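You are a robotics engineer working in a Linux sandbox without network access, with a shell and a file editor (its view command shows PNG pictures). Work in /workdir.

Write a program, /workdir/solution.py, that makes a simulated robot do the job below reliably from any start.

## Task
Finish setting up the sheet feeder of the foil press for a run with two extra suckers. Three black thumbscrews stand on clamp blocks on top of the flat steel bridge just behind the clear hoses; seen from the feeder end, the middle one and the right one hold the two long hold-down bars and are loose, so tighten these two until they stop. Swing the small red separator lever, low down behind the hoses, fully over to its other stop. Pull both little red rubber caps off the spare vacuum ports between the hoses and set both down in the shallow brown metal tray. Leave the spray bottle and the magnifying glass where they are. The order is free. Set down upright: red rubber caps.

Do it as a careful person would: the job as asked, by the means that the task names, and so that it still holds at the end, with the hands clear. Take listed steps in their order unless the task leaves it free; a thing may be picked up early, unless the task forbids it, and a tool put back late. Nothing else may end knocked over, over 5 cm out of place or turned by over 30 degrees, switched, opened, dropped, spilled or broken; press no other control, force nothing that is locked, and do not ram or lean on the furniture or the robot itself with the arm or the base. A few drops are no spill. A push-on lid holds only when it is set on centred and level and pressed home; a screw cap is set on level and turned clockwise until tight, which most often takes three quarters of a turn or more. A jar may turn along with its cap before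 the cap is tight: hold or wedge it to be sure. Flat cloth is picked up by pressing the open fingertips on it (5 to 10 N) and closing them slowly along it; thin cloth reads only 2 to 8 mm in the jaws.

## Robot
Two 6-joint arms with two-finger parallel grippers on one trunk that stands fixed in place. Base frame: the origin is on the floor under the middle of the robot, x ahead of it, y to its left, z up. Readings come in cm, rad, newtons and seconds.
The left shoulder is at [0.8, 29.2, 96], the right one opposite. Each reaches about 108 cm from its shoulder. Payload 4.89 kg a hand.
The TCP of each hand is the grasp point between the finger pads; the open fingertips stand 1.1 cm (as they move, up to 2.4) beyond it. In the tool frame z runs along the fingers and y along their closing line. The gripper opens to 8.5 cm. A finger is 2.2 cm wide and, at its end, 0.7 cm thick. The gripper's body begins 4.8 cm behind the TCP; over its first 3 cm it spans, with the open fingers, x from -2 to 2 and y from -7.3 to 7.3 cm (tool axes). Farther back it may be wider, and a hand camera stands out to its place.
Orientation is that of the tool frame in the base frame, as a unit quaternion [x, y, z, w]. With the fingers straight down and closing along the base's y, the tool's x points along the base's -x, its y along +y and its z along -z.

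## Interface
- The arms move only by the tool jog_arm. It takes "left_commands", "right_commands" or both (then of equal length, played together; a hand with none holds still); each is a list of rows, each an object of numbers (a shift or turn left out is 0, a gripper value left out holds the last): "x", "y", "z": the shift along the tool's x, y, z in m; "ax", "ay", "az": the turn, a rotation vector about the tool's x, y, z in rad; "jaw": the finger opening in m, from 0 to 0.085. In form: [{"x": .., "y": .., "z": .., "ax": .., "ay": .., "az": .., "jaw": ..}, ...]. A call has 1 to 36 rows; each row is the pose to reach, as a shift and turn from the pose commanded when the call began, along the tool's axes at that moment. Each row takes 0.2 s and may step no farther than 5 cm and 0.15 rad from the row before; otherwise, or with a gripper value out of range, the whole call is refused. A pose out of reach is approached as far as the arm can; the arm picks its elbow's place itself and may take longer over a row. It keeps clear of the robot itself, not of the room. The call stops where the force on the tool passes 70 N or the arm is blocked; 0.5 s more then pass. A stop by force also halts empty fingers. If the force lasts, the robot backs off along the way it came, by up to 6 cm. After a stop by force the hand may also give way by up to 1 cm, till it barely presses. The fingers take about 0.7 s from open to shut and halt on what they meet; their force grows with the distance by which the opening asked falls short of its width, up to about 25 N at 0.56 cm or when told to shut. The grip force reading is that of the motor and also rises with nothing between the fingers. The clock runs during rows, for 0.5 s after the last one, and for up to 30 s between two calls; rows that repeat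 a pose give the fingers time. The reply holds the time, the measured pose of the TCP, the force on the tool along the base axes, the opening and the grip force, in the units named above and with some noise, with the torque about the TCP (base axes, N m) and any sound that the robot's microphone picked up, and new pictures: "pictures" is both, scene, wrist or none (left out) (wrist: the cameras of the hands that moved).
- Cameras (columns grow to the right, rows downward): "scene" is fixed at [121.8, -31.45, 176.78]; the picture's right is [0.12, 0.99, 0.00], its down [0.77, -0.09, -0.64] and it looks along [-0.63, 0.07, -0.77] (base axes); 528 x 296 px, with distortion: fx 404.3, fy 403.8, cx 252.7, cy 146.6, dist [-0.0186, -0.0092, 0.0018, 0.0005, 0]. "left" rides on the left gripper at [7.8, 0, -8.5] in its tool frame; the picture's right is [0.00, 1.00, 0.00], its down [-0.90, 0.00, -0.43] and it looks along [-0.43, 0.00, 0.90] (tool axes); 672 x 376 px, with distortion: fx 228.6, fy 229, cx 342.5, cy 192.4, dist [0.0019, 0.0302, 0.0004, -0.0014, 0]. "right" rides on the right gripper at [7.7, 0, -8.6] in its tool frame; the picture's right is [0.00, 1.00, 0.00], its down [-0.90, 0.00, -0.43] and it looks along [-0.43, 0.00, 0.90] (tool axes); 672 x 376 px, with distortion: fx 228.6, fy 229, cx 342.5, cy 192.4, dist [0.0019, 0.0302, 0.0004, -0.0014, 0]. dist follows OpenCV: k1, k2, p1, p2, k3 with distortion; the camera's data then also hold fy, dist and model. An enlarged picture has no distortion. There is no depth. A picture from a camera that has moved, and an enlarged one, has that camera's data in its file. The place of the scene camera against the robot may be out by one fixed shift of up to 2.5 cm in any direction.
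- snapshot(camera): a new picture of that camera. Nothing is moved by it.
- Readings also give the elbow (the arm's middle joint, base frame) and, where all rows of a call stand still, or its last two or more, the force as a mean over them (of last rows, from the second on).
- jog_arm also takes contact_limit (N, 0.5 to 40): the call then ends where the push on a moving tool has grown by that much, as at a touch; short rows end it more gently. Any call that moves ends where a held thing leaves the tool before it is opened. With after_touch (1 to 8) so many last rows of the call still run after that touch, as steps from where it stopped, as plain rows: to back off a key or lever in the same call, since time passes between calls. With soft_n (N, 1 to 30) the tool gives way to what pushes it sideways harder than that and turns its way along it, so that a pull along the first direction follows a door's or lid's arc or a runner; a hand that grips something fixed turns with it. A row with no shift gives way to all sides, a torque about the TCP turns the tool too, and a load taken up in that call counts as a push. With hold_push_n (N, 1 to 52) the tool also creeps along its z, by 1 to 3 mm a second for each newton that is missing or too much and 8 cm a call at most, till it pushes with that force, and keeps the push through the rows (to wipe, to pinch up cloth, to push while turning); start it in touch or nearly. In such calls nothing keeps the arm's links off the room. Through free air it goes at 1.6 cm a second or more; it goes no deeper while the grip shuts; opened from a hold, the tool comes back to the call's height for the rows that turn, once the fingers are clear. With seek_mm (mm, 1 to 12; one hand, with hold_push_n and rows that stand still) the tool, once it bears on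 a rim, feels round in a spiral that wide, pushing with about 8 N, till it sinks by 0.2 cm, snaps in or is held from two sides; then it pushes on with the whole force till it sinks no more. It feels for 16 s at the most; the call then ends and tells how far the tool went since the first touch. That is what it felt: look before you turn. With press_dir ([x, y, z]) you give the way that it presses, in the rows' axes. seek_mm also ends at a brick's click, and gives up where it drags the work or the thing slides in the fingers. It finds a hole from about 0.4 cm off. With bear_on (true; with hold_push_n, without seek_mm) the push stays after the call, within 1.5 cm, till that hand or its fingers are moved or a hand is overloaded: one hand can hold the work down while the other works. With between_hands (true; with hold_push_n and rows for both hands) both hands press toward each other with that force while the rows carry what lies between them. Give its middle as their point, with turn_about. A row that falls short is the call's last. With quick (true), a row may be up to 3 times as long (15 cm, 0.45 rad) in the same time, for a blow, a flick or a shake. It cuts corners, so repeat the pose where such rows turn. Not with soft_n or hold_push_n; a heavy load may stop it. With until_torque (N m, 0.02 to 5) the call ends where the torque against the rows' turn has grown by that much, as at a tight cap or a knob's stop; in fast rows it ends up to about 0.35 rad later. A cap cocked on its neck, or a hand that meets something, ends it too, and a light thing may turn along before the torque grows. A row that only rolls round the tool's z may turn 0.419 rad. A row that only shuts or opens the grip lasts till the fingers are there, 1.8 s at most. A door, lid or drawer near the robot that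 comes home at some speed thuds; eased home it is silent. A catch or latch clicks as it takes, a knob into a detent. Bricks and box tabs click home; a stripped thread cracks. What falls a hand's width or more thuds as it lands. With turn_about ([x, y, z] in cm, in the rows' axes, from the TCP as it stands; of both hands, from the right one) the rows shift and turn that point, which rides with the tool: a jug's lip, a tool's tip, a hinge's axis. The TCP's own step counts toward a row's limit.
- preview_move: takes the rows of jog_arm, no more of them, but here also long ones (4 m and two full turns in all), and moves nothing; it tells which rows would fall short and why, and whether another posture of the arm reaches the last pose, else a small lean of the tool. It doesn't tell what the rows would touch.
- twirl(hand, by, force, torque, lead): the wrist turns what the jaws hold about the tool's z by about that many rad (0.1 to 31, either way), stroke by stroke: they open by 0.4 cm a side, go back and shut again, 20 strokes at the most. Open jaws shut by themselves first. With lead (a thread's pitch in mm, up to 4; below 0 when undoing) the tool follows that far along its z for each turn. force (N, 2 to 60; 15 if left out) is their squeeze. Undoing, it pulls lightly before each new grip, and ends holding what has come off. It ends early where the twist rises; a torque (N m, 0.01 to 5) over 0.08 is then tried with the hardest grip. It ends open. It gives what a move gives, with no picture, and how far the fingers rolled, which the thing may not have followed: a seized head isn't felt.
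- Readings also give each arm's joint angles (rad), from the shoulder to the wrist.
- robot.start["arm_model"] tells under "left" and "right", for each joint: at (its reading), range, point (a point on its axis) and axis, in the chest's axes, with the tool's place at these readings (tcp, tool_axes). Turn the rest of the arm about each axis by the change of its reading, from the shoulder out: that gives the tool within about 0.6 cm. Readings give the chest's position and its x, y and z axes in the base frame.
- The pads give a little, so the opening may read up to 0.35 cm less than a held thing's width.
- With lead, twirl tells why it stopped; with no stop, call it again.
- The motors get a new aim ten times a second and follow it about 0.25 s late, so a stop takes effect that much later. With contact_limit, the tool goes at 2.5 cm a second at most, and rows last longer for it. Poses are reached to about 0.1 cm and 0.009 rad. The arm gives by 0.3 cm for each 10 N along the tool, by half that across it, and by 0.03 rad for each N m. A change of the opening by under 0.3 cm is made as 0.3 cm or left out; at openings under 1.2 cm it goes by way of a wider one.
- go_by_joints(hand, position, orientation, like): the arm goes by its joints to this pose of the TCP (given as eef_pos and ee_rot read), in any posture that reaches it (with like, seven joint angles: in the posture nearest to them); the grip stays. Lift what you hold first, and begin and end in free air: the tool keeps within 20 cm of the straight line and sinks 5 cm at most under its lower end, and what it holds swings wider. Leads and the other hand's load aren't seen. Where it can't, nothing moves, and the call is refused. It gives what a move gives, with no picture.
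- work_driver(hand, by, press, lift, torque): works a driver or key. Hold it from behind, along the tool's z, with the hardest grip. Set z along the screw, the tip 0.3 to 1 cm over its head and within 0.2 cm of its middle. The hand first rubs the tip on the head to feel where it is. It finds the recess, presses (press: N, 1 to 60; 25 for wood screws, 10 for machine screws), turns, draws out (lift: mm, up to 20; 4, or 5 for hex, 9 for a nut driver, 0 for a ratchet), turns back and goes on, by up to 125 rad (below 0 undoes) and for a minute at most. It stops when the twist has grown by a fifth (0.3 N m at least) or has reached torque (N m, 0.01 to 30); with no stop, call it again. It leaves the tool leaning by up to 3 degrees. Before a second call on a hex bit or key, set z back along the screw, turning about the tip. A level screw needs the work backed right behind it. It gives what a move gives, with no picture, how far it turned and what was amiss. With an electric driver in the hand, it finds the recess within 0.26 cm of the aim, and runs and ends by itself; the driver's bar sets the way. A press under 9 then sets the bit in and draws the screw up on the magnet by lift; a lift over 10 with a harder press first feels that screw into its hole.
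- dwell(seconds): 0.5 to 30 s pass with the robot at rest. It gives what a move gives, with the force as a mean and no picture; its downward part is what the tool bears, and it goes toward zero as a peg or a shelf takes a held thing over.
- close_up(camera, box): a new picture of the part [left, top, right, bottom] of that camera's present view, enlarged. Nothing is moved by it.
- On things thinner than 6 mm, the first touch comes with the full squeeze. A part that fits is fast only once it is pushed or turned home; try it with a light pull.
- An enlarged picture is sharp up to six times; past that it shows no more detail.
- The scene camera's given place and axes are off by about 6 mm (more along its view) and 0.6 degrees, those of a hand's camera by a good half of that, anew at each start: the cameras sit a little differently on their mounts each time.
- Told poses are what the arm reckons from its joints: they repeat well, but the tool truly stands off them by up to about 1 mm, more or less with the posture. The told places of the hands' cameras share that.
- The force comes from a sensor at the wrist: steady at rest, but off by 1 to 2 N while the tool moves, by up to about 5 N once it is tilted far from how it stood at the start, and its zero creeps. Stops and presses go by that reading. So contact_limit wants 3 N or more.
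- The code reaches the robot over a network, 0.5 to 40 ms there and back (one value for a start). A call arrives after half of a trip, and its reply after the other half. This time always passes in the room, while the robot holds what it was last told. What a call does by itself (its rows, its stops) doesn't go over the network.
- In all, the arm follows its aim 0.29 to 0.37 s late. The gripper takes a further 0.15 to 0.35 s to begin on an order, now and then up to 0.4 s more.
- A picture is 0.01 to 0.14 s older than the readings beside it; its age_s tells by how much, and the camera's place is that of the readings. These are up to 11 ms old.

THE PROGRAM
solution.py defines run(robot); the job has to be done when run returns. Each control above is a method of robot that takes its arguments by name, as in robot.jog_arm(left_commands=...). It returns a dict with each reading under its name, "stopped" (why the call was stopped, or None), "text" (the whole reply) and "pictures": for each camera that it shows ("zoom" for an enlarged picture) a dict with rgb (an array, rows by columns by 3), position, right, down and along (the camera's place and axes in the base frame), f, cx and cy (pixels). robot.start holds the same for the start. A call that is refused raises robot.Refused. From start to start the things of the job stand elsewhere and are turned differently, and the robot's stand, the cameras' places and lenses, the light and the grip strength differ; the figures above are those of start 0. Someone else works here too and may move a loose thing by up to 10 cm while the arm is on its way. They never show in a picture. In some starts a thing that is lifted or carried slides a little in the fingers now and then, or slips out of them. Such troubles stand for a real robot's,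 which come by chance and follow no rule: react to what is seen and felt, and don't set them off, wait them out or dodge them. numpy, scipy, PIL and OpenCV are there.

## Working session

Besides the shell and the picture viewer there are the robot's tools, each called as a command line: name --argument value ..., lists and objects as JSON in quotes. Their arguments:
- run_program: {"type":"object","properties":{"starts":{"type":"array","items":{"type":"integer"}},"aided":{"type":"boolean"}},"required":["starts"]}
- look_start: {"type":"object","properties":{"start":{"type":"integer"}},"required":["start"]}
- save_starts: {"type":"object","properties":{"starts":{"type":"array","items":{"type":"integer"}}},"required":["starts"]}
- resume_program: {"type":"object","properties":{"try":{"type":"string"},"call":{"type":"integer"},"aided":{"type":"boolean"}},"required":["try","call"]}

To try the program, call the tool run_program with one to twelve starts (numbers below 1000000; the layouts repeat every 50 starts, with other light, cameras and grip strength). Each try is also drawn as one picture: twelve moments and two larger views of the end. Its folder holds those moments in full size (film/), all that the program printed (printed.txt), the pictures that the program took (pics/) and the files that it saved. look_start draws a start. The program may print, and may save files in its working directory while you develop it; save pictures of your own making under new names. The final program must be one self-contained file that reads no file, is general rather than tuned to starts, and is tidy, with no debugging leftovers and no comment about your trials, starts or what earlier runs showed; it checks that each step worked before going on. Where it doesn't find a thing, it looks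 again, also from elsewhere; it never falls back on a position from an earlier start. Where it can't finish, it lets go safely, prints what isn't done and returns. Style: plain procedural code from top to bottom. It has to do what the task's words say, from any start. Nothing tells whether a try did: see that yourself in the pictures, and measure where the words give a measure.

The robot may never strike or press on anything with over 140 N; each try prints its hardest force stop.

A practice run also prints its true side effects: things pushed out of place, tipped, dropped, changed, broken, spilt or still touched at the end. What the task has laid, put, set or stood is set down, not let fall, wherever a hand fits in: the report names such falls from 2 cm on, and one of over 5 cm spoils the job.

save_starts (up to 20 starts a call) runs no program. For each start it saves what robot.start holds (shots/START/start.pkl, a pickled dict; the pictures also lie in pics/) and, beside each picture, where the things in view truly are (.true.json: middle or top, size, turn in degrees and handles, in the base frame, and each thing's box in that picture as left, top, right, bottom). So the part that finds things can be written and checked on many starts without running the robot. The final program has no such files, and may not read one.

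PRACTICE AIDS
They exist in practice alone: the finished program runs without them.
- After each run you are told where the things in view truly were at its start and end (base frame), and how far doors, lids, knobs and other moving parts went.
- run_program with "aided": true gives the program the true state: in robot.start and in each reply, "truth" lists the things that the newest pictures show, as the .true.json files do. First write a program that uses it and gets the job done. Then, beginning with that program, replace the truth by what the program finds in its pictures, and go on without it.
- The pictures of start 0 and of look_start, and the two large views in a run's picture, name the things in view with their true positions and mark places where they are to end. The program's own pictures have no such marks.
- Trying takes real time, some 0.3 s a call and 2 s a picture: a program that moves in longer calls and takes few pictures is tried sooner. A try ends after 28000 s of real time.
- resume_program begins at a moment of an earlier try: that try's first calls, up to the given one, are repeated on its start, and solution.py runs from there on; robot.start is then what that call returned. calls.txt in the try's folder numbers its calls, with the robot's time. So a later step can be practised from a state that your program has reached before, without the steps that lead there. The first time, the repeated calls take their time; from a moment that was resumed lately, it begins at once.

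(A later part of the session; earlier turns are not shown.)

run_program --starts '[7003,7061,7115,7192,7224,7280,7336,7393,7445,7497]'

```text
start 7003: the program ran to its end; ended at 234 s after 136 calls; force stops 0; side effects: none; picture: runs/041_start7003/film.png
truly, at the start (base frame, cm): near left bar thumbscrew middle [55.6, 71.1, 96.8], turned to 60.0 degrees (shut 0.0, open 120.0); red separator lever middle [57.6, 56.9, 92.6], turned to 0.0 degrees (shut 0.0, open 40.0); near right bar thumbscrew middle [63.0, 63.7, 96.9], turned to 60.0 degrees (shut 0.0, open 120.0); right red port cap middle [48.6, 56.1, 98.2], turned -46.0 degrees; shallow parts tray top [56.6, 26.9, 99.4], turned -45.0 degrees; spray bottle middle [51.1, 10.2, 101.5], turned 156.0 degrees; magnifying glass middle [64.8, -4.9, 88.9], turned 149.0 degrees; spray bottle trigger middle [54.4, 8.7, 110.5], turned to -0.0 degrees (shut 0.0, open 20.0); middle sucker hose middle [48.0, 59.0, 102.2]; left sucker hose middle [41.1, 66.0, 101.2]; shallow parts tray middle [56.6, 26.9, 99.7], turned -45.0 degrees; right sucker hose middle [55.5, 51.4, 101.6]; main vacuum hose middle [66.0, 45.6, 101.3]; grey sensor cable middle [40.1, 75.2, 99.1]; sucker carriage middle [48.5, 57.9, 90.2], slid to -0.0 (shut 0.0, open 5.0); sucker bar middle [49.2, 56.6, 89.8], slid to -0.02 (shut 0.0, open 0.8)
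truly, at the end (base frame, cm): near left bar thumbscrew middle [55.6, 71.1, 96.8], turned to -0.0 degrees (shut 0.0, open 120.0); red separator lever middle [58.3, 57.6, 92.2], turned to 40.0 degrees (shut 0.0, open 40.0); near right bar thumbscrew middle [63.0, 63.7, 96.9], turned to 0.0 degrees (shut 0.0, open 120.0); right red port cap middle [58.3, 27.2, 100.2], turned -136.0 degrees; shallow parts tray top [56.6, 26.9, 99.4], turned -45.0 degrees; left red port cap middle [54.1, 27.2, 100.3], turned -154.0 degrees; spray bottle middle [51.1, 10.2, 101.5], turned 156.0 degrees; magnifying glass middle [64.8, -4.9, 88.9], turned 149.0 degrees; shallow parts tray middle [56.6, 26.9, 99.7], turned -45.0 degrees; spray bottle trigger middle [54.4, 8.7, 110.5], turned to -0.0 degrees (shut 0.0, open 20.0); main vacuum hose middle [66.0, 45.6, 101.3]; right sucker hose middle [55.5, 51.4, 101.6]; middle sucker hose middle [48.0, 59.0, 102.2]; air blast knob middle [76.3, 36.9, 94.2], turned to 0.0 degrees (shut -120.0, open 120.0); sheet gap knob middle [74.4, 51.5, 97.3], turned to 0.0 degrees (shut 0.0, open 180.0); left sucker hose middle [41.1, 66.0, 101.2]
truly, parts that move: near left bar thumbscrew turns from 0 (shut) to 120 (open) degrees: 60 at the start, -0 to 60 on the way, -0 at the end; red separator lever turns from 0 (shut) to 40 (open) degrees: 0 at the start, 0 to 40 on the way, 40 at the end; near right bar thumbscrew turns from 0 (shut) to 120 (open) degrees: 60 at the start, -0 to 60.2 on the way, 0 at the end; spray bottle trigger turns from 0 (shut) to 20 (open) degrees: -0 at the start, -0 to -0 on the way, -0 at the end; sucker carriage slides from 0 (shut) to 50 (open) mm: -0 at the start, -0 to -0 on the way, -0 at the end; sucker bar slides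 from 0 (shut) to 8 (open) mm: -0.2 at the start, -0.2 to -0.2 on the way, -0.2 at the end; pile table slides from 0 (shut) to -100 (open) mm: -0 at the start, -0 to -0 on the way, -0 at the end; middle strap thumbscrew turns from 0 (shut) to 120 (open) degrees: 0 at the start, 0 to 0 on the way, 0 at the end
All done.

start 7061: the program ran to its end; ended at 276 s after 155 calls; force stops 0; side effects: none; picture: runs/041_start7061/film.png
truly, at the start (base frame, cm): near left bar thumbscrew middle [55.6, 71.1, 96.8], turned to 60.0 degrees (shut 0.0, open 120.0); red separator lever middle [57.6, 56.9, 92.6], turned to 0.0 degrees (shut 0.0, open 40.0); near right bar thumbscrew middle [63.0, 63.7, 96.9], turned to 60.0 degrees (shut 0.0, open 120.0); right red port cap middle [48.6, 56.1, 98.2], turned -46.0 degrees; shallow parts tray top [56.6, 26.9, 99.4], turned -45.0 degrees; spray bottle middle [57.3, 7.8, 101.5], turned 94.0 degrees; magnifying glass middle [72.3, -11.5, 88.9], turned -63.0 degrees; spray bottle trigger middle [57.5, 4.2, 110.5], turned to -0.0 degrees (shut 0.0, open 20.0); shallow parts tray middle [56.6, 26.9, 99.7], turned -45.0 degrees; middle sucker hose middle [48.0, 59.0, 102.2]; right sucker hose middle [55.5, 51.4, 101.6]; left sucker hose middle [41.1, 66.0, 101.2]; ruler middle [72.8, 23.3, 88.1], turned 44.0 degrees
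truly, at the end (base frame, cm): near left bar thumbscrew middle [55.6, 71.1, 96.8], turned to -0.0 degrees (shut 0.0, open 120.0); red separator lever middle [58.3, 57.6, 92.2], turned to 40.0 degrees (shut 0.0, open 40.0); near right bar thumbscrew middle [63.0, 63.7, 96.9], turned to -0.0 degrees (shut 0.0, open 120.0); right red port cap middle [58.2, 27.0, 100.2], turned -137.0 degrees; shallow parts tray top [56.6, 26.8, 99.4], turned -45.0 degrees; left red port cap middle [53.6, 27.4, 100.3], turned 4.0 degrees; spray bottle middle [57.3, 7.8, 101.5], turned 94.0 degrees; magnifying glass middle [72.3, -11.5, 88.9], turned -63.0 degrees; shallow parts tray middle [56.6, 26.8, 99.7], turned -45.0 degrees; main vacuum hose middle [66.0, 45.6, 101.3]; right sucker hose middle [55.5, 51.4, 101.6]; spray bottle trigger middle [57.5, 4.2, 110.5], turned to -0.0 degrees (shut 0.0, open 20.0); middle sucker hose middle [48.0, 59.0, 102.2]; air blast knob middle [76.3, 36.9, 94.2], turned to 0.0 degrees (shut -120.0, open 120.0); sheet gap knob middle [74.4, 51.5, 97.3], turned to 0.0 degrees (shut 0.0, open 180.0); left sucker hose middle [41.1, 66.0, 101.2]
truly, parts that move: near left bar thumbscrew turns from 0 (shut) to 120 (open) degrees: 60 at the start, -0 to 60 on the way, -0 at the end; red separator lever turns from 0 (shut) to 40 (open) degrees: 0 at the start, 0 to 40 on the way, 40 at the end; near right bar thumbscrew turns from 0 (shut) to 120 (open) degrees: 60 at the start, -0 to 60.1 on the way, -0 at the end; spray bottle trigger turns from 0 (shut) to 20 (open) degrees: -0 at the start, -0 to -0 on the way, -0 at the end; sucker carriage slides from 0 (shut) to 50 (open) mm: -0 at the start, -0 to -0 on the way, -0 at the end; sucker bar slides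 from 0 (shut) to 8 (open) mm: -0.2 at the start, -0.2 to -0.2 on the way, -0.2 at the end; pile table slides from 0 (shut) to -100 (open) mm: -0 at the start, -0 to -0 on the way, -0 at the end; middle strap thumbscrew turns from 0 (shut) to 120 (open) degrees: 0 at the start, 0 to 0 on the way, 0 at the end
All done.

start 7115: the program ran to its end; ended at 239 s after 148 calls; force stops 0; side effects: none; picture: runs/041_start7115/film.png
truly, at the start (base frame, cm): near left bar thumbscrew middle [55.6, 71.1, 96.8], turned to 60.0 degrees (shut 0.0, open 120.0); red separator lever middle [57.6, 56.9, 92.6], turned to 0.0 degrees (shut 0.0, open 40.0); near right bar thumbscrew middle [63.0, 63.7, 96.9], turned to 60.0 degrees (shut 0.0, open 120.0); right red port cap middle [48.6, 56.1, 98.2], turned -46.0 degrees; shallow parts tray top [56.6, 26.9, 99.4], turned -45.0 degrees; left red port cap middle [43.6, 61.1, 98.2], turned -46.0 degrees; spray bottle middle [56.1, 6.5, 101.5], turned 143.0 degrees; magnifying glass middle [67.9, -5.6, 88.9], turned -40.0 degrees; spray bottle trigger middle [59.0, 4.3, 110.5], turned to -0.0 degrees (shut 0.0, open 20.0); middle sucker hose middle [48.0, 59.0, 102.2]; right sucker hose middle [55.4, 51.4, 101.6]; left sucker hose middle [41.1, 66.0, 101.2]; shallow parts tray middle [56.6, 26.9, 99.7], turned -45.0 degrees; main vacuum hose middle [66.0, 45.6, 101.3]; grey sensor cable middle [40.0, 75.2, 99.1]; sucker carriage middle [48.5, 57.9, 90.2], slid to -0.0 (shut 0.0, open 5.0)
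truly, at the end (base frame, cm): near left bar thumbscrew middle [55.6, 71.1, 96.8], turned to -0.0 degrees (shut 0.0, open 120.0); red separator lever middle [58.3, 57.6, 92.2], turned to 40.0 degrees (shut 0.0, open 40.0); near right bar thumbscrew middle [63.0, 63.7, 96.9], turned to -0.0 degrees (shut 0.0, open 120.0); right red port cap middle [58.5, 27.2, 100.2], turned -134.0 degrees; shallow parts tray top [56.6, 26.9, 99.4], turned -45.0 degrees; left red port cap middle [54.6, 27.6, 100.3], turned -136.0 degrees; spray bottle middle [56.1, 6.5, 101.5], turned 143.0 degrees; magnifying glass middle [67.9, -5.6, 88.9], turned -40.0 degrees; shallow parts tray middle [56.6, 26.9, 99.7], turned -45.0 degrees; main vacuum hose middle [66.0, 45.6, 101.3]; right sucker hose middle [55.4, 51.4, 101.6]; spray bottle trigger middle [59.0, 4.3, 110.5], turned to -0.0 degrees (shut 0.0, open 20.0); middle sucker hose middle [48.0, 59.0, 102.2]; air blast knob middle [76.2, 36.9, 94.2], turned to 0.0 degrees (shut -120.0, open 120.0); sheet gap knob middle [74.4, 51.5, 97.3], turned to 0.0 degrees (shut 0.0, open 180.0); left sucker hose middle [41.1, 66.0, 101.2]
truly, parts that move: near left bar thumbscrew turns from 0 (shut) to 120 (open) degrees: 60 at the start, -0 to 60 on the way, -0 at the end; red separator lever turns from 0 (shut) to 40 (open) degrees: 0 at the start, 0 to 40 on the way, 40 at the end; near right bar thumbscrew turns from 0 (shut) to 120 (open) degrees: 60 at the start, -0 to 60.1 on the way, -0 at the end; spray bottle trigger turns from 0 (shut) to 20 (open) degrees: -0 at the start, -0 to -0 on the way, -0 at the end; sucker carriage slides from 0 (shut) to 50 (open) mm: -0 at the start, -0 to -0 on the way, -0 at the end; sucker bar slides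 from 0 (shut) to 8 (open) mm: -0.2 at the start, -0.2 to -0.2 on the way, -0.2 at the end; pile table slides from 0 (shut) to -100 (open) mm: -0 at the start, -0 to -0 on the way, -0 at the end; middle strap thumbscrew turns from 0 (shut) to 120 (open) degrees: 0 at the start, 0 to 0 on the way, 0 at the end
All done.

start 7192: the program ran to its end; ended at 230 s after 136 calls; force stops 0; side effects: none; picture: runs/041_start7192/film.png
truly, at the start (base frame, cm): near left bar thumbscrew middle [62.6, 71.1, 96.8], turned to 60.0 degrees (shut 0.0, open 120.0); red separator lever middle [64.7, 57.0, 92.6], turned to 0.0 degrees (shut 0.0, open 40.0); near right bar thumbscrew middle [70.1, 63.7, 96.9], turned to 60.0 degrees (shut 0.0, open 120.0); right red port cap middle [55.7, 56.1, 98.2], turned -46.0 degrees; shallow parts tray top [63.6, 26.9, 99.4], turned -45.0 degrees; left red port cap middle [50.7, 61.1, 98.2], turned -46.0 degrees; spray bottle middle [58.4, 10.8, 101.5], turned 81.0 degrees; magnifying glass middle [84.4, -16.5, 88.9], turned 142.0 degrees; spray bottle trigger middle [57.8, 7.2, 110.5], turned to -0.0 degrees (shut 0.0, open 20.0); middle sucker hose middle [55.1, 59.0, 102.2]; left sucker hose middle [48.2, 66.0, 101.2]; right sucker hose middle [62.5, 51.4, 101.6]; grey sensor cable middle [47.1, 75.2, 99.1]; blue suction knob middle [42.6, 88.0, 107.2], turned to 0.0 degrees (shut -120.0, open 120.0); sucker carriage middle [55.6, 57.9, 90.2], slid to -0.0 (shut 0.0, open 5.0); sucker bar middle [56.3, 56.7, 89.8], slid to -0.02 (shut 0.0, open 0.8)
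truly, at the end (base frame, cm): near left bar thumbscrew middle [62.6, 71.1, 96.8], turned to 0.0 degrees (shut 0.0, open 120.0); red separator lever middle [65.3, 57.6, 92.2], turned to 40.0 degrees (shut 0.0, open 40.0); near right bar thumbscrew middle [70.1, 63.7, 96.9], turned to 0.0 degrees (shut 0.0, open 120.0); right red port cap middle [65.6, 27.5, 100.2], turned -135.0 degrees; shallow parts tray top [63.6, 26.9, 99.4], turned -45.0 degrees; left red port cap middle [61.6, 27.9, 100.3], turned -147.0 degrees; spray bottle middle [58.4, 10.8, 101.5], turned 81.0 degrees; magnifying glass middle [84.4, -16.5, 88.9], turned 142.0 degrees; shallow parts tray middle [63.6, 26.9, 99.7], turned -45.0 degrees; main vacuum hose middle [73.1, 45.6, 101.3]; right sucker hose middle [62.5, 51.4, 101.6]; spray bottle trigger middle [57.8, 7.2, 110.5], turned to -0.0 degrees (shut 0.0, open 20.0); middle sucker hose middle [55.1, 59.0, 102.2]; air blast knob middle [83.3, 36.9, 94.2], turned to 0.0 degrees (shut -120.0, open 120.0); sheet gap knob middle [81.5, 51.5, 97.3], turned to 0.0 degrees (shut 0.0, open 180.0); left sucker hose middle [48.2, 66.0, 101.2]
truly, parts that move: near left bar thumbscrew turns from 0 (shut) to 120 (open) degrees: 60 at the start, -0 to 60 on the way, 0 at the end; red separator lever turns from 0 (shut) to 40 (open) degrees: 0 at the start, 0 to 40 on the way, 40 at the end; near right bar thumbscrew turns from 0 (shut) to 120 (open) degrees: 60 at the start, -0 to 60.4 on the way, 0 at the end; spray bottle trigger turns from 0 (shut) to 20 (open) degrees: -0 at the start, -0 to -0 on the way, -0 at the end; blue suction knob turns from -120 (shut) to 120 (open) degrees: 0 at the start, 0 to 0 on the way, 0 at the end; sucker carriage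 slides from 0 (shut) to 50 (open) mm: -0 at the start, -0 to -0 on the way, -0 at the end; sucker bar slides from 0 (shut) to 8 (open) mm: -0.2 at the start, -0.2 to -0.2 on the way, -0.2 at the end; pile table slides from 0 (shut) to -100 (open) mm: -0 at the start, -0 to -0 on the way, -0 at the end
All done.

start 7224: the program ran to its end; ended at 228 s after 133 calls; force stops 0; side effects: none; picture: runs/041_start7224/film.png
truly, at the start (base frame, cm): near left bar thumbscrew middle [55.6, 71.1, 96.8], turned to 60.0 degrees (shut 0.0, open 120.0); red separator lever middle [57.6, 56.9, 92.6], turned to 0.0 degrees (shut 0.0, open 40.0); near right bar thumbscrew middle [63.0, 63.7, 96.9], turned to 60.0 degrees (shut 0.0, open 120.0); right red port cap middle [48.6, 56.1, 98.2], turned -46.0 degrees; shallow parts tray top [56.6, 26.9, 99.4], turned -45.0 degrees; left red port cap middle [43.6, 61.1, 98.2], turned -46.0 degrees; spray bottle middle [50.9, 10.7, 101.5], turned -74.0 degrees; magnifying glass middle [73.9, -11.2, 88.9], turned -50.0 degrees; spray bottle trigger middle [49.9, 14.2, 110.5], turned to -0.0 degrees (shut 0.0, open 20.0); blue suction knob middle [35.5, 88.0, 107.2], turned to 0.0 degrees (shut -120.0, open 120.0); shallow parts tray middle [56.6, 26.9, 99.7], turned -45.0 degrees; grey sensor cable middle [40.0, 75.2, 99.1]; left sucker hose middle [41.1, 66.0, 101.2]; spare clamp thumbscrew middle [46.9, 79.8, 96.9], turned to 0.0 degrees (shut 0.0, open 120.0); spare bridge clamp middle [47.5, 79.7, 94.2], slid to 0.0 (shut 0.0, open 2.0); middle sucker hose middle [48.0, 59.0, 102.2]
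truly, at the end (base frame, cm): near left bar thumbscrew middle [55.6, 71.1, 96.8], turned to -0.0 degrees (shut 0.0, open 120.0); red separator lever middle [58.3, 57.6, 92.2], turned to 40.0 degrees (shut 0.0, open 40.0); near right bar thumbscrew middle [63.0, 63.7, 96.9], turned to -0.0 degrees (shut 0.0, open 120.0); right red port cap middle [58.6, 27.1, 100.2], turned -135.0 degrees; shallow parts tray top [56.6, 26.9, 99.4], turned -45.0 degrees; left red port cap middle [54.6, 27.5, 100.3], turned -150.0 degrees; spray bottle middle [50.9, 10.7, 101.5], turned -74.0 degrees; magnifying glass middle [73.9, -11.2, 88.9], turned -50.0 degrees; spray bottle trigger middle [49.9, 14.2, 110.5], turned to -0.0 degrees (shut 0.0, open 20.0); shallow parts tray middle [56.6, 26.9, 99.7], turned -45.0 degrees; main vacuum hose middle [66.0, 45.6, 101.3]; right sucker hose middle [55.4, 51.4, 101.6]; middle sucker hose middle [48.0, 59.0, 102.2]; air blast knob middle [76.2, 36.9, 94.2], turned to 0.0 degrees (shut -120.0, open 120.0); sheet gap knob middle [74.4, 51.5, 97.3], turned to 0.0 degrees (shut 0.0, open 180.0); left sucker hose middle [41.1, 66.0, 101.2]
truly, parts that move: near left bar thumbscrew turns from 0 (shut) to 120 (open) degrees: 60 at the start, -0 to 60 on the way, -0 at the end; red separator lever turns from 0 (shut) to 40 (open) degrees: 0 at the start, 0 to 40 on the way, 40 at the end; near right bar thumbscrew turns from 0 (shut) to 120 (open) degrees: 60 at the start, -0 to 60 on the way, -0 at the end; spray bottle trigger turns from 0 (shut) to 20 (open) degrees: -0 at the start, -0 to -0 on the way, -0 at the end; blue suction knob turns from -120 (shut) to 120 (open) degrees: 0 at the start, 0 to 0 on the way, 0 at the end; spare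 clamp thumbscrew turns from 0 (shut) to 120 (open) degrees: 0 at the start, 0 to 0 on the way, 0 at the end; spare bridge clamp slides from 0 (shut) to 20 (open) mm: 0 at the start, 0 to 0 on the way, 0 at the end; sucker carriage slides from 0 (shut) to 50 (open) mm: -0 at the start, -0 to -0 on the way, -0 at the end
All done.

start 7280: the program ran to its end; ended at 232 s after 133 calls; force stops 0; side effects: none; picture: runs/041_start7280/film.png
truly, at the start (base frame, cm): near left bar thumbscrew middle [55.6, 71.1, 96.8], turned to 60.0 degrees (shut 0.0, open 120.0); red separator lever middle [57.6, 56.9, 92.6], turned to 0.0 degrees (shut 0.0, open 40.0); near right bar thumbscrew middle [63.0, 63.7, 96.9], turned to 60.0 degrees (shut 0.0, open 120.0); right red port cap middle [48.6, 56.1, 98.2], turned -46.0 degrees; shallow parts tray top [56.6, 26.9, 99.4], turned -45.0 degrees; left red port cap middle [43.6, 61.1, 98.2], turned -46.0 degrees; spray bottle middle [48.8, 10.9, 101.5], turned -68.0 degrees; magnifying glass middle [67.9, -5.6, 88.9], turned -40.0 degrees; spray bottle trigger middle [47.4, 14.3, 110.5], turned to -0.0 degrees (shut 0.0, open 20.0); middle sucker hose middle [48.0, 59.0, 102.2]; left sucker hose middle [41.1, 66.0, 101.2]; right sucker hose middle [55.4, 51.4, 101.6]; grey sensor cable middle [40.0, 75.2, 99.1]; sucker carriage middle [48.5, 57.9, 90.2], slid to -0.0 (shut 0.0, open 5.0); sucker bar middle [49.2, 56.6, 89.8], slid to -0.02 (shut 0.0, open 0.8); blank cream card middle [44.8, 53.3, 87.0], its own corners [[26.9, 56.4, 87.0], [47.9, 35.4, 87.0], [62.7, 50.3, 87.0], [41.7, 71.3, 87.0]], 100% lying open
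truly, at the end (base frame, cm): near left bar thumbscrew middle [55.6, 71.1, 96.8], turned to -0.0 degrees (shut 0.0, open 120.0); red separator lever middle [58.3, 57.6, 92.2], turned to 40.0 degrees (shut 0.0, open 40.0); near right bar thumbscrew middle [63.0, 63.7, 96.9], turned to -0.0 degrees (shut 0.0, open 120.0); right red port cap middle [58.5, 27.1, 100.2], turned -137.0 degrees; shallow parts tray top [56.6, 26.9, 99.4], turned -45.0 degrees; left red port cap middle [54.6, 27.5, 100.3], turned -154.0 degrees; spray bottle middle [48.8, 10.9, 101.5], turned -68.0 degrees; magnifying glass middle [67.9, -5.6, 88.9], turned -40.0 degrees; spray bottle trigger middle [47.4, 14.3, 110.5], turned to -0.0 degrees (shut 0.0, open 20.0); shallow parts tray middle [56.6, 26.9, 99.7], turned -45.0 degrees; main vacuum hose middle [66.0, 45.6, 101.3]; right sucker hose middle [55.4, 51.4, 101.6]; middle sucker hose middle [48.0, 59.0, 102.2]; air blast knob middle [76.2, 36.9, 94.2], turned to 0.0 degrees (shut -120.0, open 120.0); sheet gap knob middle [74.4, 51.5, 97.3], turned to 0.0 degrees (shut 0.0, open 180.0); left sucker hose middle [41.1, 66.0, 101.2]
truly, parts that move: near left bar thumbscrew turns from 0 (shut) to 120 (open) degrees: 60 at the start, -0 to 60 on the way, -0 at the end; red separator lever turns from 0 (shut) to 40 (open) degrees: 0 at the start, 0 to 40 on the way, 40 at the end; near right bar thumbscrew turns from 0 (shut) to 120 (open) degrees: 60 at the start, -0 to 60 on the way, -0 at the end; spray bottle trigger turns from 0 (shut) to 20 (open) degrees: -0 at the start, -0 to -0 on the way, -0 at the end; sucker carriage slides from 0 (shut) to 50 (open) mm: -0 at the start, -0 to -0 on the way, -0 at the end; sucker bar slides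 from 0 (shut) to 8 (open) mm: -0.2 at the start, -0.2 to -0.2 on the way, -0.2 at the end; middle strap thumbscrew turns from 0 (shut) to 120 (open) degrees: 0 at the start, 0 to 0 on the way, 0 at the end; right strap thumbscrew turns from 0 (shut) to 120 (open) degrees: 0 at the start, 0 to 0 on the way, 0 at the end
All done.

start 7336: the program ran to its end; ended at 252 s after 141 calls; force stops 0; side effects: none; picture: runs/041_start7336/film.png
truly, at the start (base frame, cm): near left bar thumbscrew middle [55.6, 71.1, 96.8], turned to 60.0 degrees (shut 0.0, open 120.0); red separator lever middle [57.6, 56.9, 92.6], turned to 0.0 degrees (shut 0.0, open 40.0); near right bar thumbscrew middle [63.0, 63.7, 96.9], turned to 60.0 degrees (shut 0.0, open 120.0); right red port cap middle [48.6, 56.1, 98.2], turned -46.0 degrees; shallow parts tray top [56.6, 26.9, 99.4], turned -45.0 degrees; left red port cap middle [43.6, 61.1, 98.2], turned -46.0 degrees; spray bottle middle [51.9, 13.4, 101.5], turned 137.0 degrees; magnifying glass middle [67.9, -5.6, 88.9], turned -40.0 degrees; spray bottle trigger middle [54.6, 10.9, 110.5], turned to -0.0 degrees (shut 0.0, open 20.0); middle sucker hose middle [48.0, 59.0, 102.2]; right sucker hose middle [55.4, 51.4, 101.6]; left sucker hose middle [41.1, 66.0, 101.2]; main vacuum hose middle [66.0, 45.6, 101.3]; shallow parts tray middle [56.6, 26.9, 99.7], turned -45.0 degrees; sucker carriage middle [48.5, 57.9, 90.2], slid to -0.0 (shut 0.0, open 5.0); sucker bar middle [49.2, 56.6, 89.8], slid to -0.02 (shut 0.0, open 0.8)
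truly, at the end (base frame, cm): near left bar thumbscrew middle [55.6, 71.1, 96.8], turned to 0.0 degrees (shut 0.0, open 120.0); red separator lever middle [58.3, 57.6, 92.2], turned to 40.0 degrees (shut 0.0, open 40.0); near right bar thumbscrew middle [63.0, 63.7, 96.9], turned to 0.0 degrees (shut 0.0, open 120.0); right red port cap middle [58.6, 27.3, 100.2], turned -136.0 degrees; shallow parts tray top [56.6, 26.9, 99.4], turned -45.0 degrees; left red port cap middle [54.8, 27.5, 100.2], turned -150.0 degrees; spray bottle middle [51.9, 13.4, 101.5], turned 137.0 degrees; magnifying glass middle [67.9, -5.6, 88.9], turned -40.0 degrees; spray bottle trigger middle [54.6, 10.9, 110.5], turned to -0.0 degrees (shut 0.0, open 20.0); shallow parts tray middle [56.6, 26.9, 99.7], turned -45.0 degrees; main vacuum hose middle [66.0, 45.6, 101.3]; right sucker hose middle [55.4, 51.4, 101.6]; middle sucker hose middle [48.0, 59.0, 102.2]; air blast knob middle [76.2, 36.9, 94.2], turned to 0.0 degrees (shut -120.0, open 120.0); left sucker hose middle [41.1, 66.0, 101.2]; ruler middle [72.8, 23.4, 88.1], turned 44.0 degrees
truly, parts that move: near left bar thumbscrew turns from 0 (shut) to 120 (open) degrees: 60 at the start, -0 to 60 on the way, 0 at the end; red separator lever turns from 0 (shut) to 40 (open) degrees: 0 at the start, 0 to 40 on the way, 40 at the end; near right bar thumbscrew turns from 0 (shut) to 120 (open) degrees: 60 at the start, -0 to 60 on the way, 0 at the end; spray bottle trigger turns from 0 (shut) to 20 (open) degrees: -0 at the start, -0 to -0 on the way, -0 at the end; sucker carriage slides from 0 (shut) to 50 (open) mm: -0 at the start, -0 to -0 on the way, -0 at the end; sucker bar slides from 0 (shut) to 8 (open) mm: -0.2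 at the start, -0.2 to -0.2 on the way, -0.2 at the end; pile table slides from 0 (shut) to -100 (open) mm: -0 at the start, -0 to -0 on the way, -0 at the end; middle strap thumbscrew turns from 0 (shut) to 120 (open) degrees: 0 at the start, 0 to 0 on the way, 0 at the end
All done.

start 7393: the program ran to its end; ended at 220 s after 133 calls; force stops 0; side effects: none; picture: runs/041_start7393/film.png
truly, at the start (base frame, cm): near left bar thumbscrew middle [89.6, 6.0, 96.8], turned to 60.0 degrees (shut 0.0, open 120.0); red separator lever middle [81.0, -5.5, 92.6], turned to 0.0 degrees (shut 0.0, open 40.0); near right bar thumbscrew middle [89.6, -4.5, 96.9], turned to 60.0 degrees (shut 0.0, open 120.0); right red port cap middle [74.0, 0.2, 98.2], turned -91.0 degrees; shallow parts tray top [59.0, -26.0, 99.4], turned -90.0 degrees; spray bottle middle [43.3, -32.7, 101.5], turned 94.0 degrees; magnifying glass middle [43.9, -59.6, 88.9], turned -84.0 degrees; spray bottle trigger middle [43.6, -36.3, 110.5], turned to -0.0 degrees (shut 0.0, open 20.0); shallow parts tray middle [59.0, -26.0, 99.7], turned -90.0 degrees; left sucker hose middle [75.7, 12.6, 101.2]; middle sucker hose middle [75.7, 2.7, 102.2]
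truly, at the end (base frame, cm): near left bar thumbscrew middle [89.6, 6.0, 96.8], turned to 0.0 degrees (shut 0.0, open 120.0); red separator lever middle [81.9, -5.5, 92.2], turned to 40.0 degrees (shut 0.0, open 40.0); near right bar thumbscrew middle [89.6, -4.5, 96.9], turned to 0.1 degrees (shut 0.0, open 120.0); right red port cap middle [60.9, -27.2, 100.2], turned 180.0 degrees; shallow parts tray top [59.0, -26.0, 99.4], turned -90.0 degrees; left red port cap middle [58.4, -24.3, 100.2], turned 159.0 degrees; spray bottle middle [43.3, -32.7, 101.5], turned 94.0 degrees; magnifying glass middle [43.9, -59.6, 88.9], turned -84.0 degrees; shallow parts tray middle [59.0, -26.0, 99.7], turned -90.0 degrees; spray bottle trigger middle [43.6, -36.3, 110.5], turned to -0.0 degrees (shut 0.0, open 20.0); main vacuum hose middle [78.9, -19.5, 101.3]; right sucker hose middle [75.6, -7.9, 101.6]; middle sucker hose middle [75.7, 2.7, 102.2]; air blast knob middle [80.0, -32.9, 94.2], turned to 0.0 degrees (shut -120.0, open 120.0); sheet gap knob middle [89.0, -21.2, 97.3], turned to 0.0 degrees (shut 0.0, open 180.0); left sucker hose middle [75.7, 12.6, 101.2]
truly, parts that move: near left bar thumbscrew turns from 0 (shut) to 120 (open) degrees: 60 at the start, -0 to 60.3 on the way, 0 at the end; red separator lever turns from 0 (shut) to 40 (open) degrees: 0 at the start, 0 to 40 on the way, 40 at the end; near right bar thumbscrew turns from 0 (shut) to 120 (open) degrees: 60 at the start, -0 to 60 on the way, 0.1 at the end; spray bottle trigger turns from 0 (shut) to 20 (open) degrees: -0 at the start, -0 to -0 on the way, -0 at the end; sucker carriage slides from 0 (shut) to 50 (open) mm: -0 at the start, -0 to -0 on the way, -0 at the end; sucker bar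 slides from 0 (shut) to 8 (open) mm: -0.2 at the start, -0.2 to -0.2 on the way, -0.2 at the end; pile table slides from 0 (shut) to -100 (open) mm: -0 at the start, -0 to -0 on the way, -0 at the end; middle strap thumbscrew turns from 0 (shut) to 120 (open) degrees: 0 at the start, 0 to 0 on the way, 0 at the end
All done.

start 7445: the program ran to its end; ended at 226 s after 133 calls; force stops 0; side effects: none; picture: runs/041_start7445/film.png
truly, at the start (base frame, cm): near left bar thumbscrew middle [89.6, 1.0, 96.8], turned to 60.0 degrees (shut 0.0, open 120.0); red separator lever middle [81.0, -10.5, 92.6], turned to 0.0 degrees (shut 0.0, open 40.0); near right bar thumbscrew middle [89.6, -9.5, 96.9], turned to 60.0 degrees (shut 0.0, open 120.0); shallow parts tray top [59.0, -31.0, 99.4], turned -90.0 degrees; left red port cap middle [74.0, 2.4, 98.2], turned -91.0 degrees; spray bottle middle [43.2, -37.9, 101.5], turned 94.0 degrees; magnifying glass middle [44.0, -62.0, 88.9], turned -85.0 degrees; shallow parts tray middle [59.0, -31.0, 99.7], turned -90.0 degrees; main vacuum hose middle [78.9, -24.5, 101.3]; right sucker hose middle [75.6, -12.9, 101.6]; ruler middle [68.0, -45.0, 88.1], turned -1.0 degrees; air blast knob middle [80.0, -37.9, 94.2], turned to 0.0 degrees (shut -120.0, open 120.0); middle sucker hose middle [75.7, -2.3, 102.2]
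truly, at the end (base frame, cm): near left bar thumbscrew middle [89.6, 1.0, 96.8], turned to 0.0 degrees (shut 0.0, open 120.0); red separator lever middle [81.9, -10.5, 92.2], turned to 40.0 degrees (shut 0.0, open 40.0); right red port cap middle [60.7, -32.3, 100.2], turned 179.0 degrees; shallow parts tray top [59.0, -31.0, 99.4], turned -90.0 degrees; left red port cap middle [57.9, -29.7, 100.2], turned 162.0 degrees; spray bottle middle [43.2, -37.9, 101.5], turned 94.0 degrees; magnifying glass middle [44.0, -62.0, 88.9], turned -85.0 degrees; shallow parts tray middle [59.0, -31.0, 99.7], turned -90.0 degrees; spray bottle trigger middle [43.4, -41.5, 110.5], turned to -0.0 degrees (shut 0.0, open 20.0); main vacuum hose middle [78.9, -24.5, 101.3]; right sucker hose middle [75.6, -12.9, 101.6]; middle sucker hose middle [75.7, -2.3, 102.2]; air blast knob middle [80.0, -37.9, 94.2], turned to 0.0 degrees (shut -120.0, open 120.0); ruler middle [68.0, -45.0, 88.1], turned -1.0 degrees; left sucker hose middle [75.7, 7.6, 101.2]; sucker bar middle [74.8, -4.8, 89.8], slid to -0.02 (shut 0.0, open 0.8)
truly, parts that move: near left bar thumbscrew turns from 0 (shut) to 120 (open) degrees: 60 at the start, -0 to 60 on the way, 0 at the end; red separator lever turns from 0 (shut) to 40 (open) degrees: 0 at the start, 0 to 40 on the way, 40 at the end; near right bar thumbscrew turns from 0 (shut) to 120 (open) degrees: 60 at the start, -0 to 60.3 on the way, -0 at the end; air blast knob turns from -120 (shut) to 120 (open) degrees: 0 at the start, 0 to 0 on the way, 0 at the end; sucker carriage slides from 0 (shut) to 50 (open) mm: -0 at the start, -0 to -0 on the way, -0 at the end; sucker bar slides from 0 (shut) to 8 (open) mm: -0.2 at the start, -0.2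 to -0.2 on the way, -0.2 at the end; pile table slides from 0 (shut) to -100 (open) mm: -0 at the start, -0 to -0 on the way, -0 at the end; middle strap thumbscrew turns from 0 (shut) to 120 (open) degrees: 0 at the start, 0 to 0 on the way, 0 at the end
All done.

start 7497: the program ran to its end; ended at 233 s after 144 calls; force stops 0; side effects: none; picture: runs/041_start7497/film.png
truly, at the start (base frame, cm): near left bar thumbscrew middle [55.6, 71.1, 96.8], turned to 60.0 degrees (shut 0.0, open 120.0); red separator lever middle [57.6, 56.9, 92.6], turned to 0.0 degrees (shut 0.0, open 40.0); near right bar thumbscrew middle [63.0, 63.7, 96.9], turned to 60.0 degrees (shut 0.0, open 120.0); right red port cap middle [48.6, 56.1, 98.2], turned -46.0 degrees; shallow parts tray top [56.6, 26.9, 99.4], turned -45.0 degrees; left red port cap middle [43.6, 61.1, 98.2], turned -46.0 degrees; spray bottle middle [55.5, 5.9, 101.5], turned 84.0 degrees; magnifying glass middle [67.9, -5.7, 88.9], turned -40.0 degrees; middle sucker hose middle [48.0, 59.0, 102.2]; right sucker hose middle [55.5, 51.4, 101.6]; spray bottle trigger middle [55.1, 2.3, 110.5], turned to -0.0 degrees (shut 0.0, open 20.0); left sucker hose middle [41.1, 66.0, 101.2]; main vacuum hose middle [66.0, 45.6, 101.3]; sucker carriage middle [48.5, 57.9, 90.2], slid to -0.0 (shut 0.0, open 5.0); sucker bar middle [49.2, 56.6, 89.8], slid to -0.02 (shut 0.0, open 0.8); grey sensor cable middle [40.1, 75.2, 99.1]
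truly, at the end (base frame, cm): near left bar thumbscrew middle [55.6, 71.1, 96.8], turned to 0.0 degrees (shut 0.0, open 120.0); red separator lever middle [58.3, 57.6, 92.2], turned to 40.0 degrees (shut 0.0, open 40.0); near right bar thumbscrew middle [63.0, 63.7, 96.9], turned to -0.0 degrees (shut 0.0, open 120.0); right red port cap middle [58.4, 27.3, 100.2], turned -135.0 degrees; shallow parts tray top [56.6, 26.9, 99.4], turned -45.0 degrees; left red port cap middle [61.8, 48.3, 87.4], turned -72.0 degrees; spray bottle middle [55.5, 5.9, 101.5], turned 84.0 degrees; magnifying glass middle [67.9, -5.7, 88.9], turned -40.0 degrees; middle sucker hose middle [48.0, 59.0, 102.2]; right sucker hose middle [55.5, 51.4, 101.6]; left sucker hose middle [41.1, 66.0, 101.2]; main vacuum hose middle [66.0, 45.6, 101.3]; grey sensor cable middle [40.1, 75.1, 99.1]; sucker carriage middle [48.5, 57.9, 90.2], slid to -0.0 (shut 0.0, open 5.0); sucker bar middle [49.2, 56.6, 89.8], slid to -0.02 (shut 0.0, open 0.8); spare clamp thumbscrew middle [47.0, 79.8, 96.9], turned to 0.0 degrees (shut 0.0, open 120.0)
truly, parts that move: near left bar thumbscrew turns from 0 (shut) to 120 (open) degrees: 60 at the start, -0 to 60 on the way, 0 at the end; red separator lever turns from 0 (shut) to 40 (open) degrees: 0 at the start, 0 to 40 on the way, 40 at the end; near right bar thumbscrew turns from 0 (shut) to 120 (open) degrees: 60 at the start, -0 to 60.2 on the way, -0 at the end; spray bottle trigger turns from 0 (shut) to 20 (open) degrees: -0 at the start, -0 to -0 on the way, -0 at the end; sucker carriage slides from 0 (shut) to 50 (open) mm: -0 at the start, -0 to -0 on the way, -0 at the end; sucker bar slides from 0 (shut) to 8 (open) mm: -0.2 at the start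, -0.2 to -0.2 on the way, -0.2 at the end; pile table slides from 0 (shut) to -100 (open) mm: -0 at the start, -0 to -0 on the way, -0 at the end; middle strap thumbscrew turns from 0 (shut) to 120 (open) degrees: 0 at the start, 0 to 0 on the way, 0 at the end
Not done: stand both caps in the tray
```

```bash
cd /workdir; cmp solution.py dev/sol_final1.py && echo same; ls runs | tail -30; ls runs/041_start7497 runs/041_start7497/pics | head -120; cat runs/041_start7497/printed.txt; wc solution.py
```

```text
same
034_start5329
034_start5383
034_start5438
034_start5460
034_start5513
035_start40
035_start41
035_start42
035_start43
035_start44
035_start45
035_start46
035_start47
035_start48
035_start49
036_start42
037_start42
038_start42
039_start42
040_start42
041_start7003
041_start7061
041_start7115
041_start7192
041_start7224
041_start7280
041_start7336
041_start7393
041_start7445
041_start7497
runs/041_start7497:
calls.txt
film
film.png
pics
printed.txt
solution.py

runs/041_start7497/pics:
000_left.json
000_left.png
000_right.json
000_right.png
000_scene.json
000_scene.png
006_left.json
006_left.png
009_left.json
009_left.png
012_left.json
012_left.png
013_zoom.json
013_zoom.png
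014_zoom.json
014_zoom.png
016_left.json
016_left.png
017_zoom.json
017_zoom.png
018_zoom.json
018_zoom.png
019_zoom.json
019_zoom.png
020_zoom.json
020_zoom.png
023_left.json
023_left.png
024_zoom.json
024_zoom.png
025_zoom.json
025_zoom.png
026_zoom.json
026_zoom.png
028_left.json
028_left.png
029_zoom.json
029_zoom.png
030_zoom.json
030_zoom.png
032_zoom.json
032_zoom.png
035_left.json
035_left.png
036_zoom.json
036_zoom.png
061_left.json
061_left.png
063_zoom.json
063_zoom.png
089_left.json
089_left.png
091_zoom.json
091_zoom.png
097_left.json
097_left.png
098_zoom.json
098_zoom.png
105_left.json
105_left.png
110_left.json
110_left.png
111_zoom.json
111_zoom.png
122_left.json
122_left.png
131_left.json
131_left.png
132_zoom.json
132_zoom.png
137_left.json
137_left.png
138_zoom.json
138_zoom.png
153_left.json
153_left.png
154_zoom.json
154_zoom.png
156_left.json
156_left.png
157_zoom.json
157_zoom.png
159_left.json
159_left.png
160_zoom.json
160_zoom.png
163_left.json
163_left.png
164_zoom.json
164_zoom.png
167_left.json
167_left.png
169_left.json
169_left.png
172_left.json
172_left.png
Not done: stand both caps in the tray
  861  4992 39304 solution.py
```

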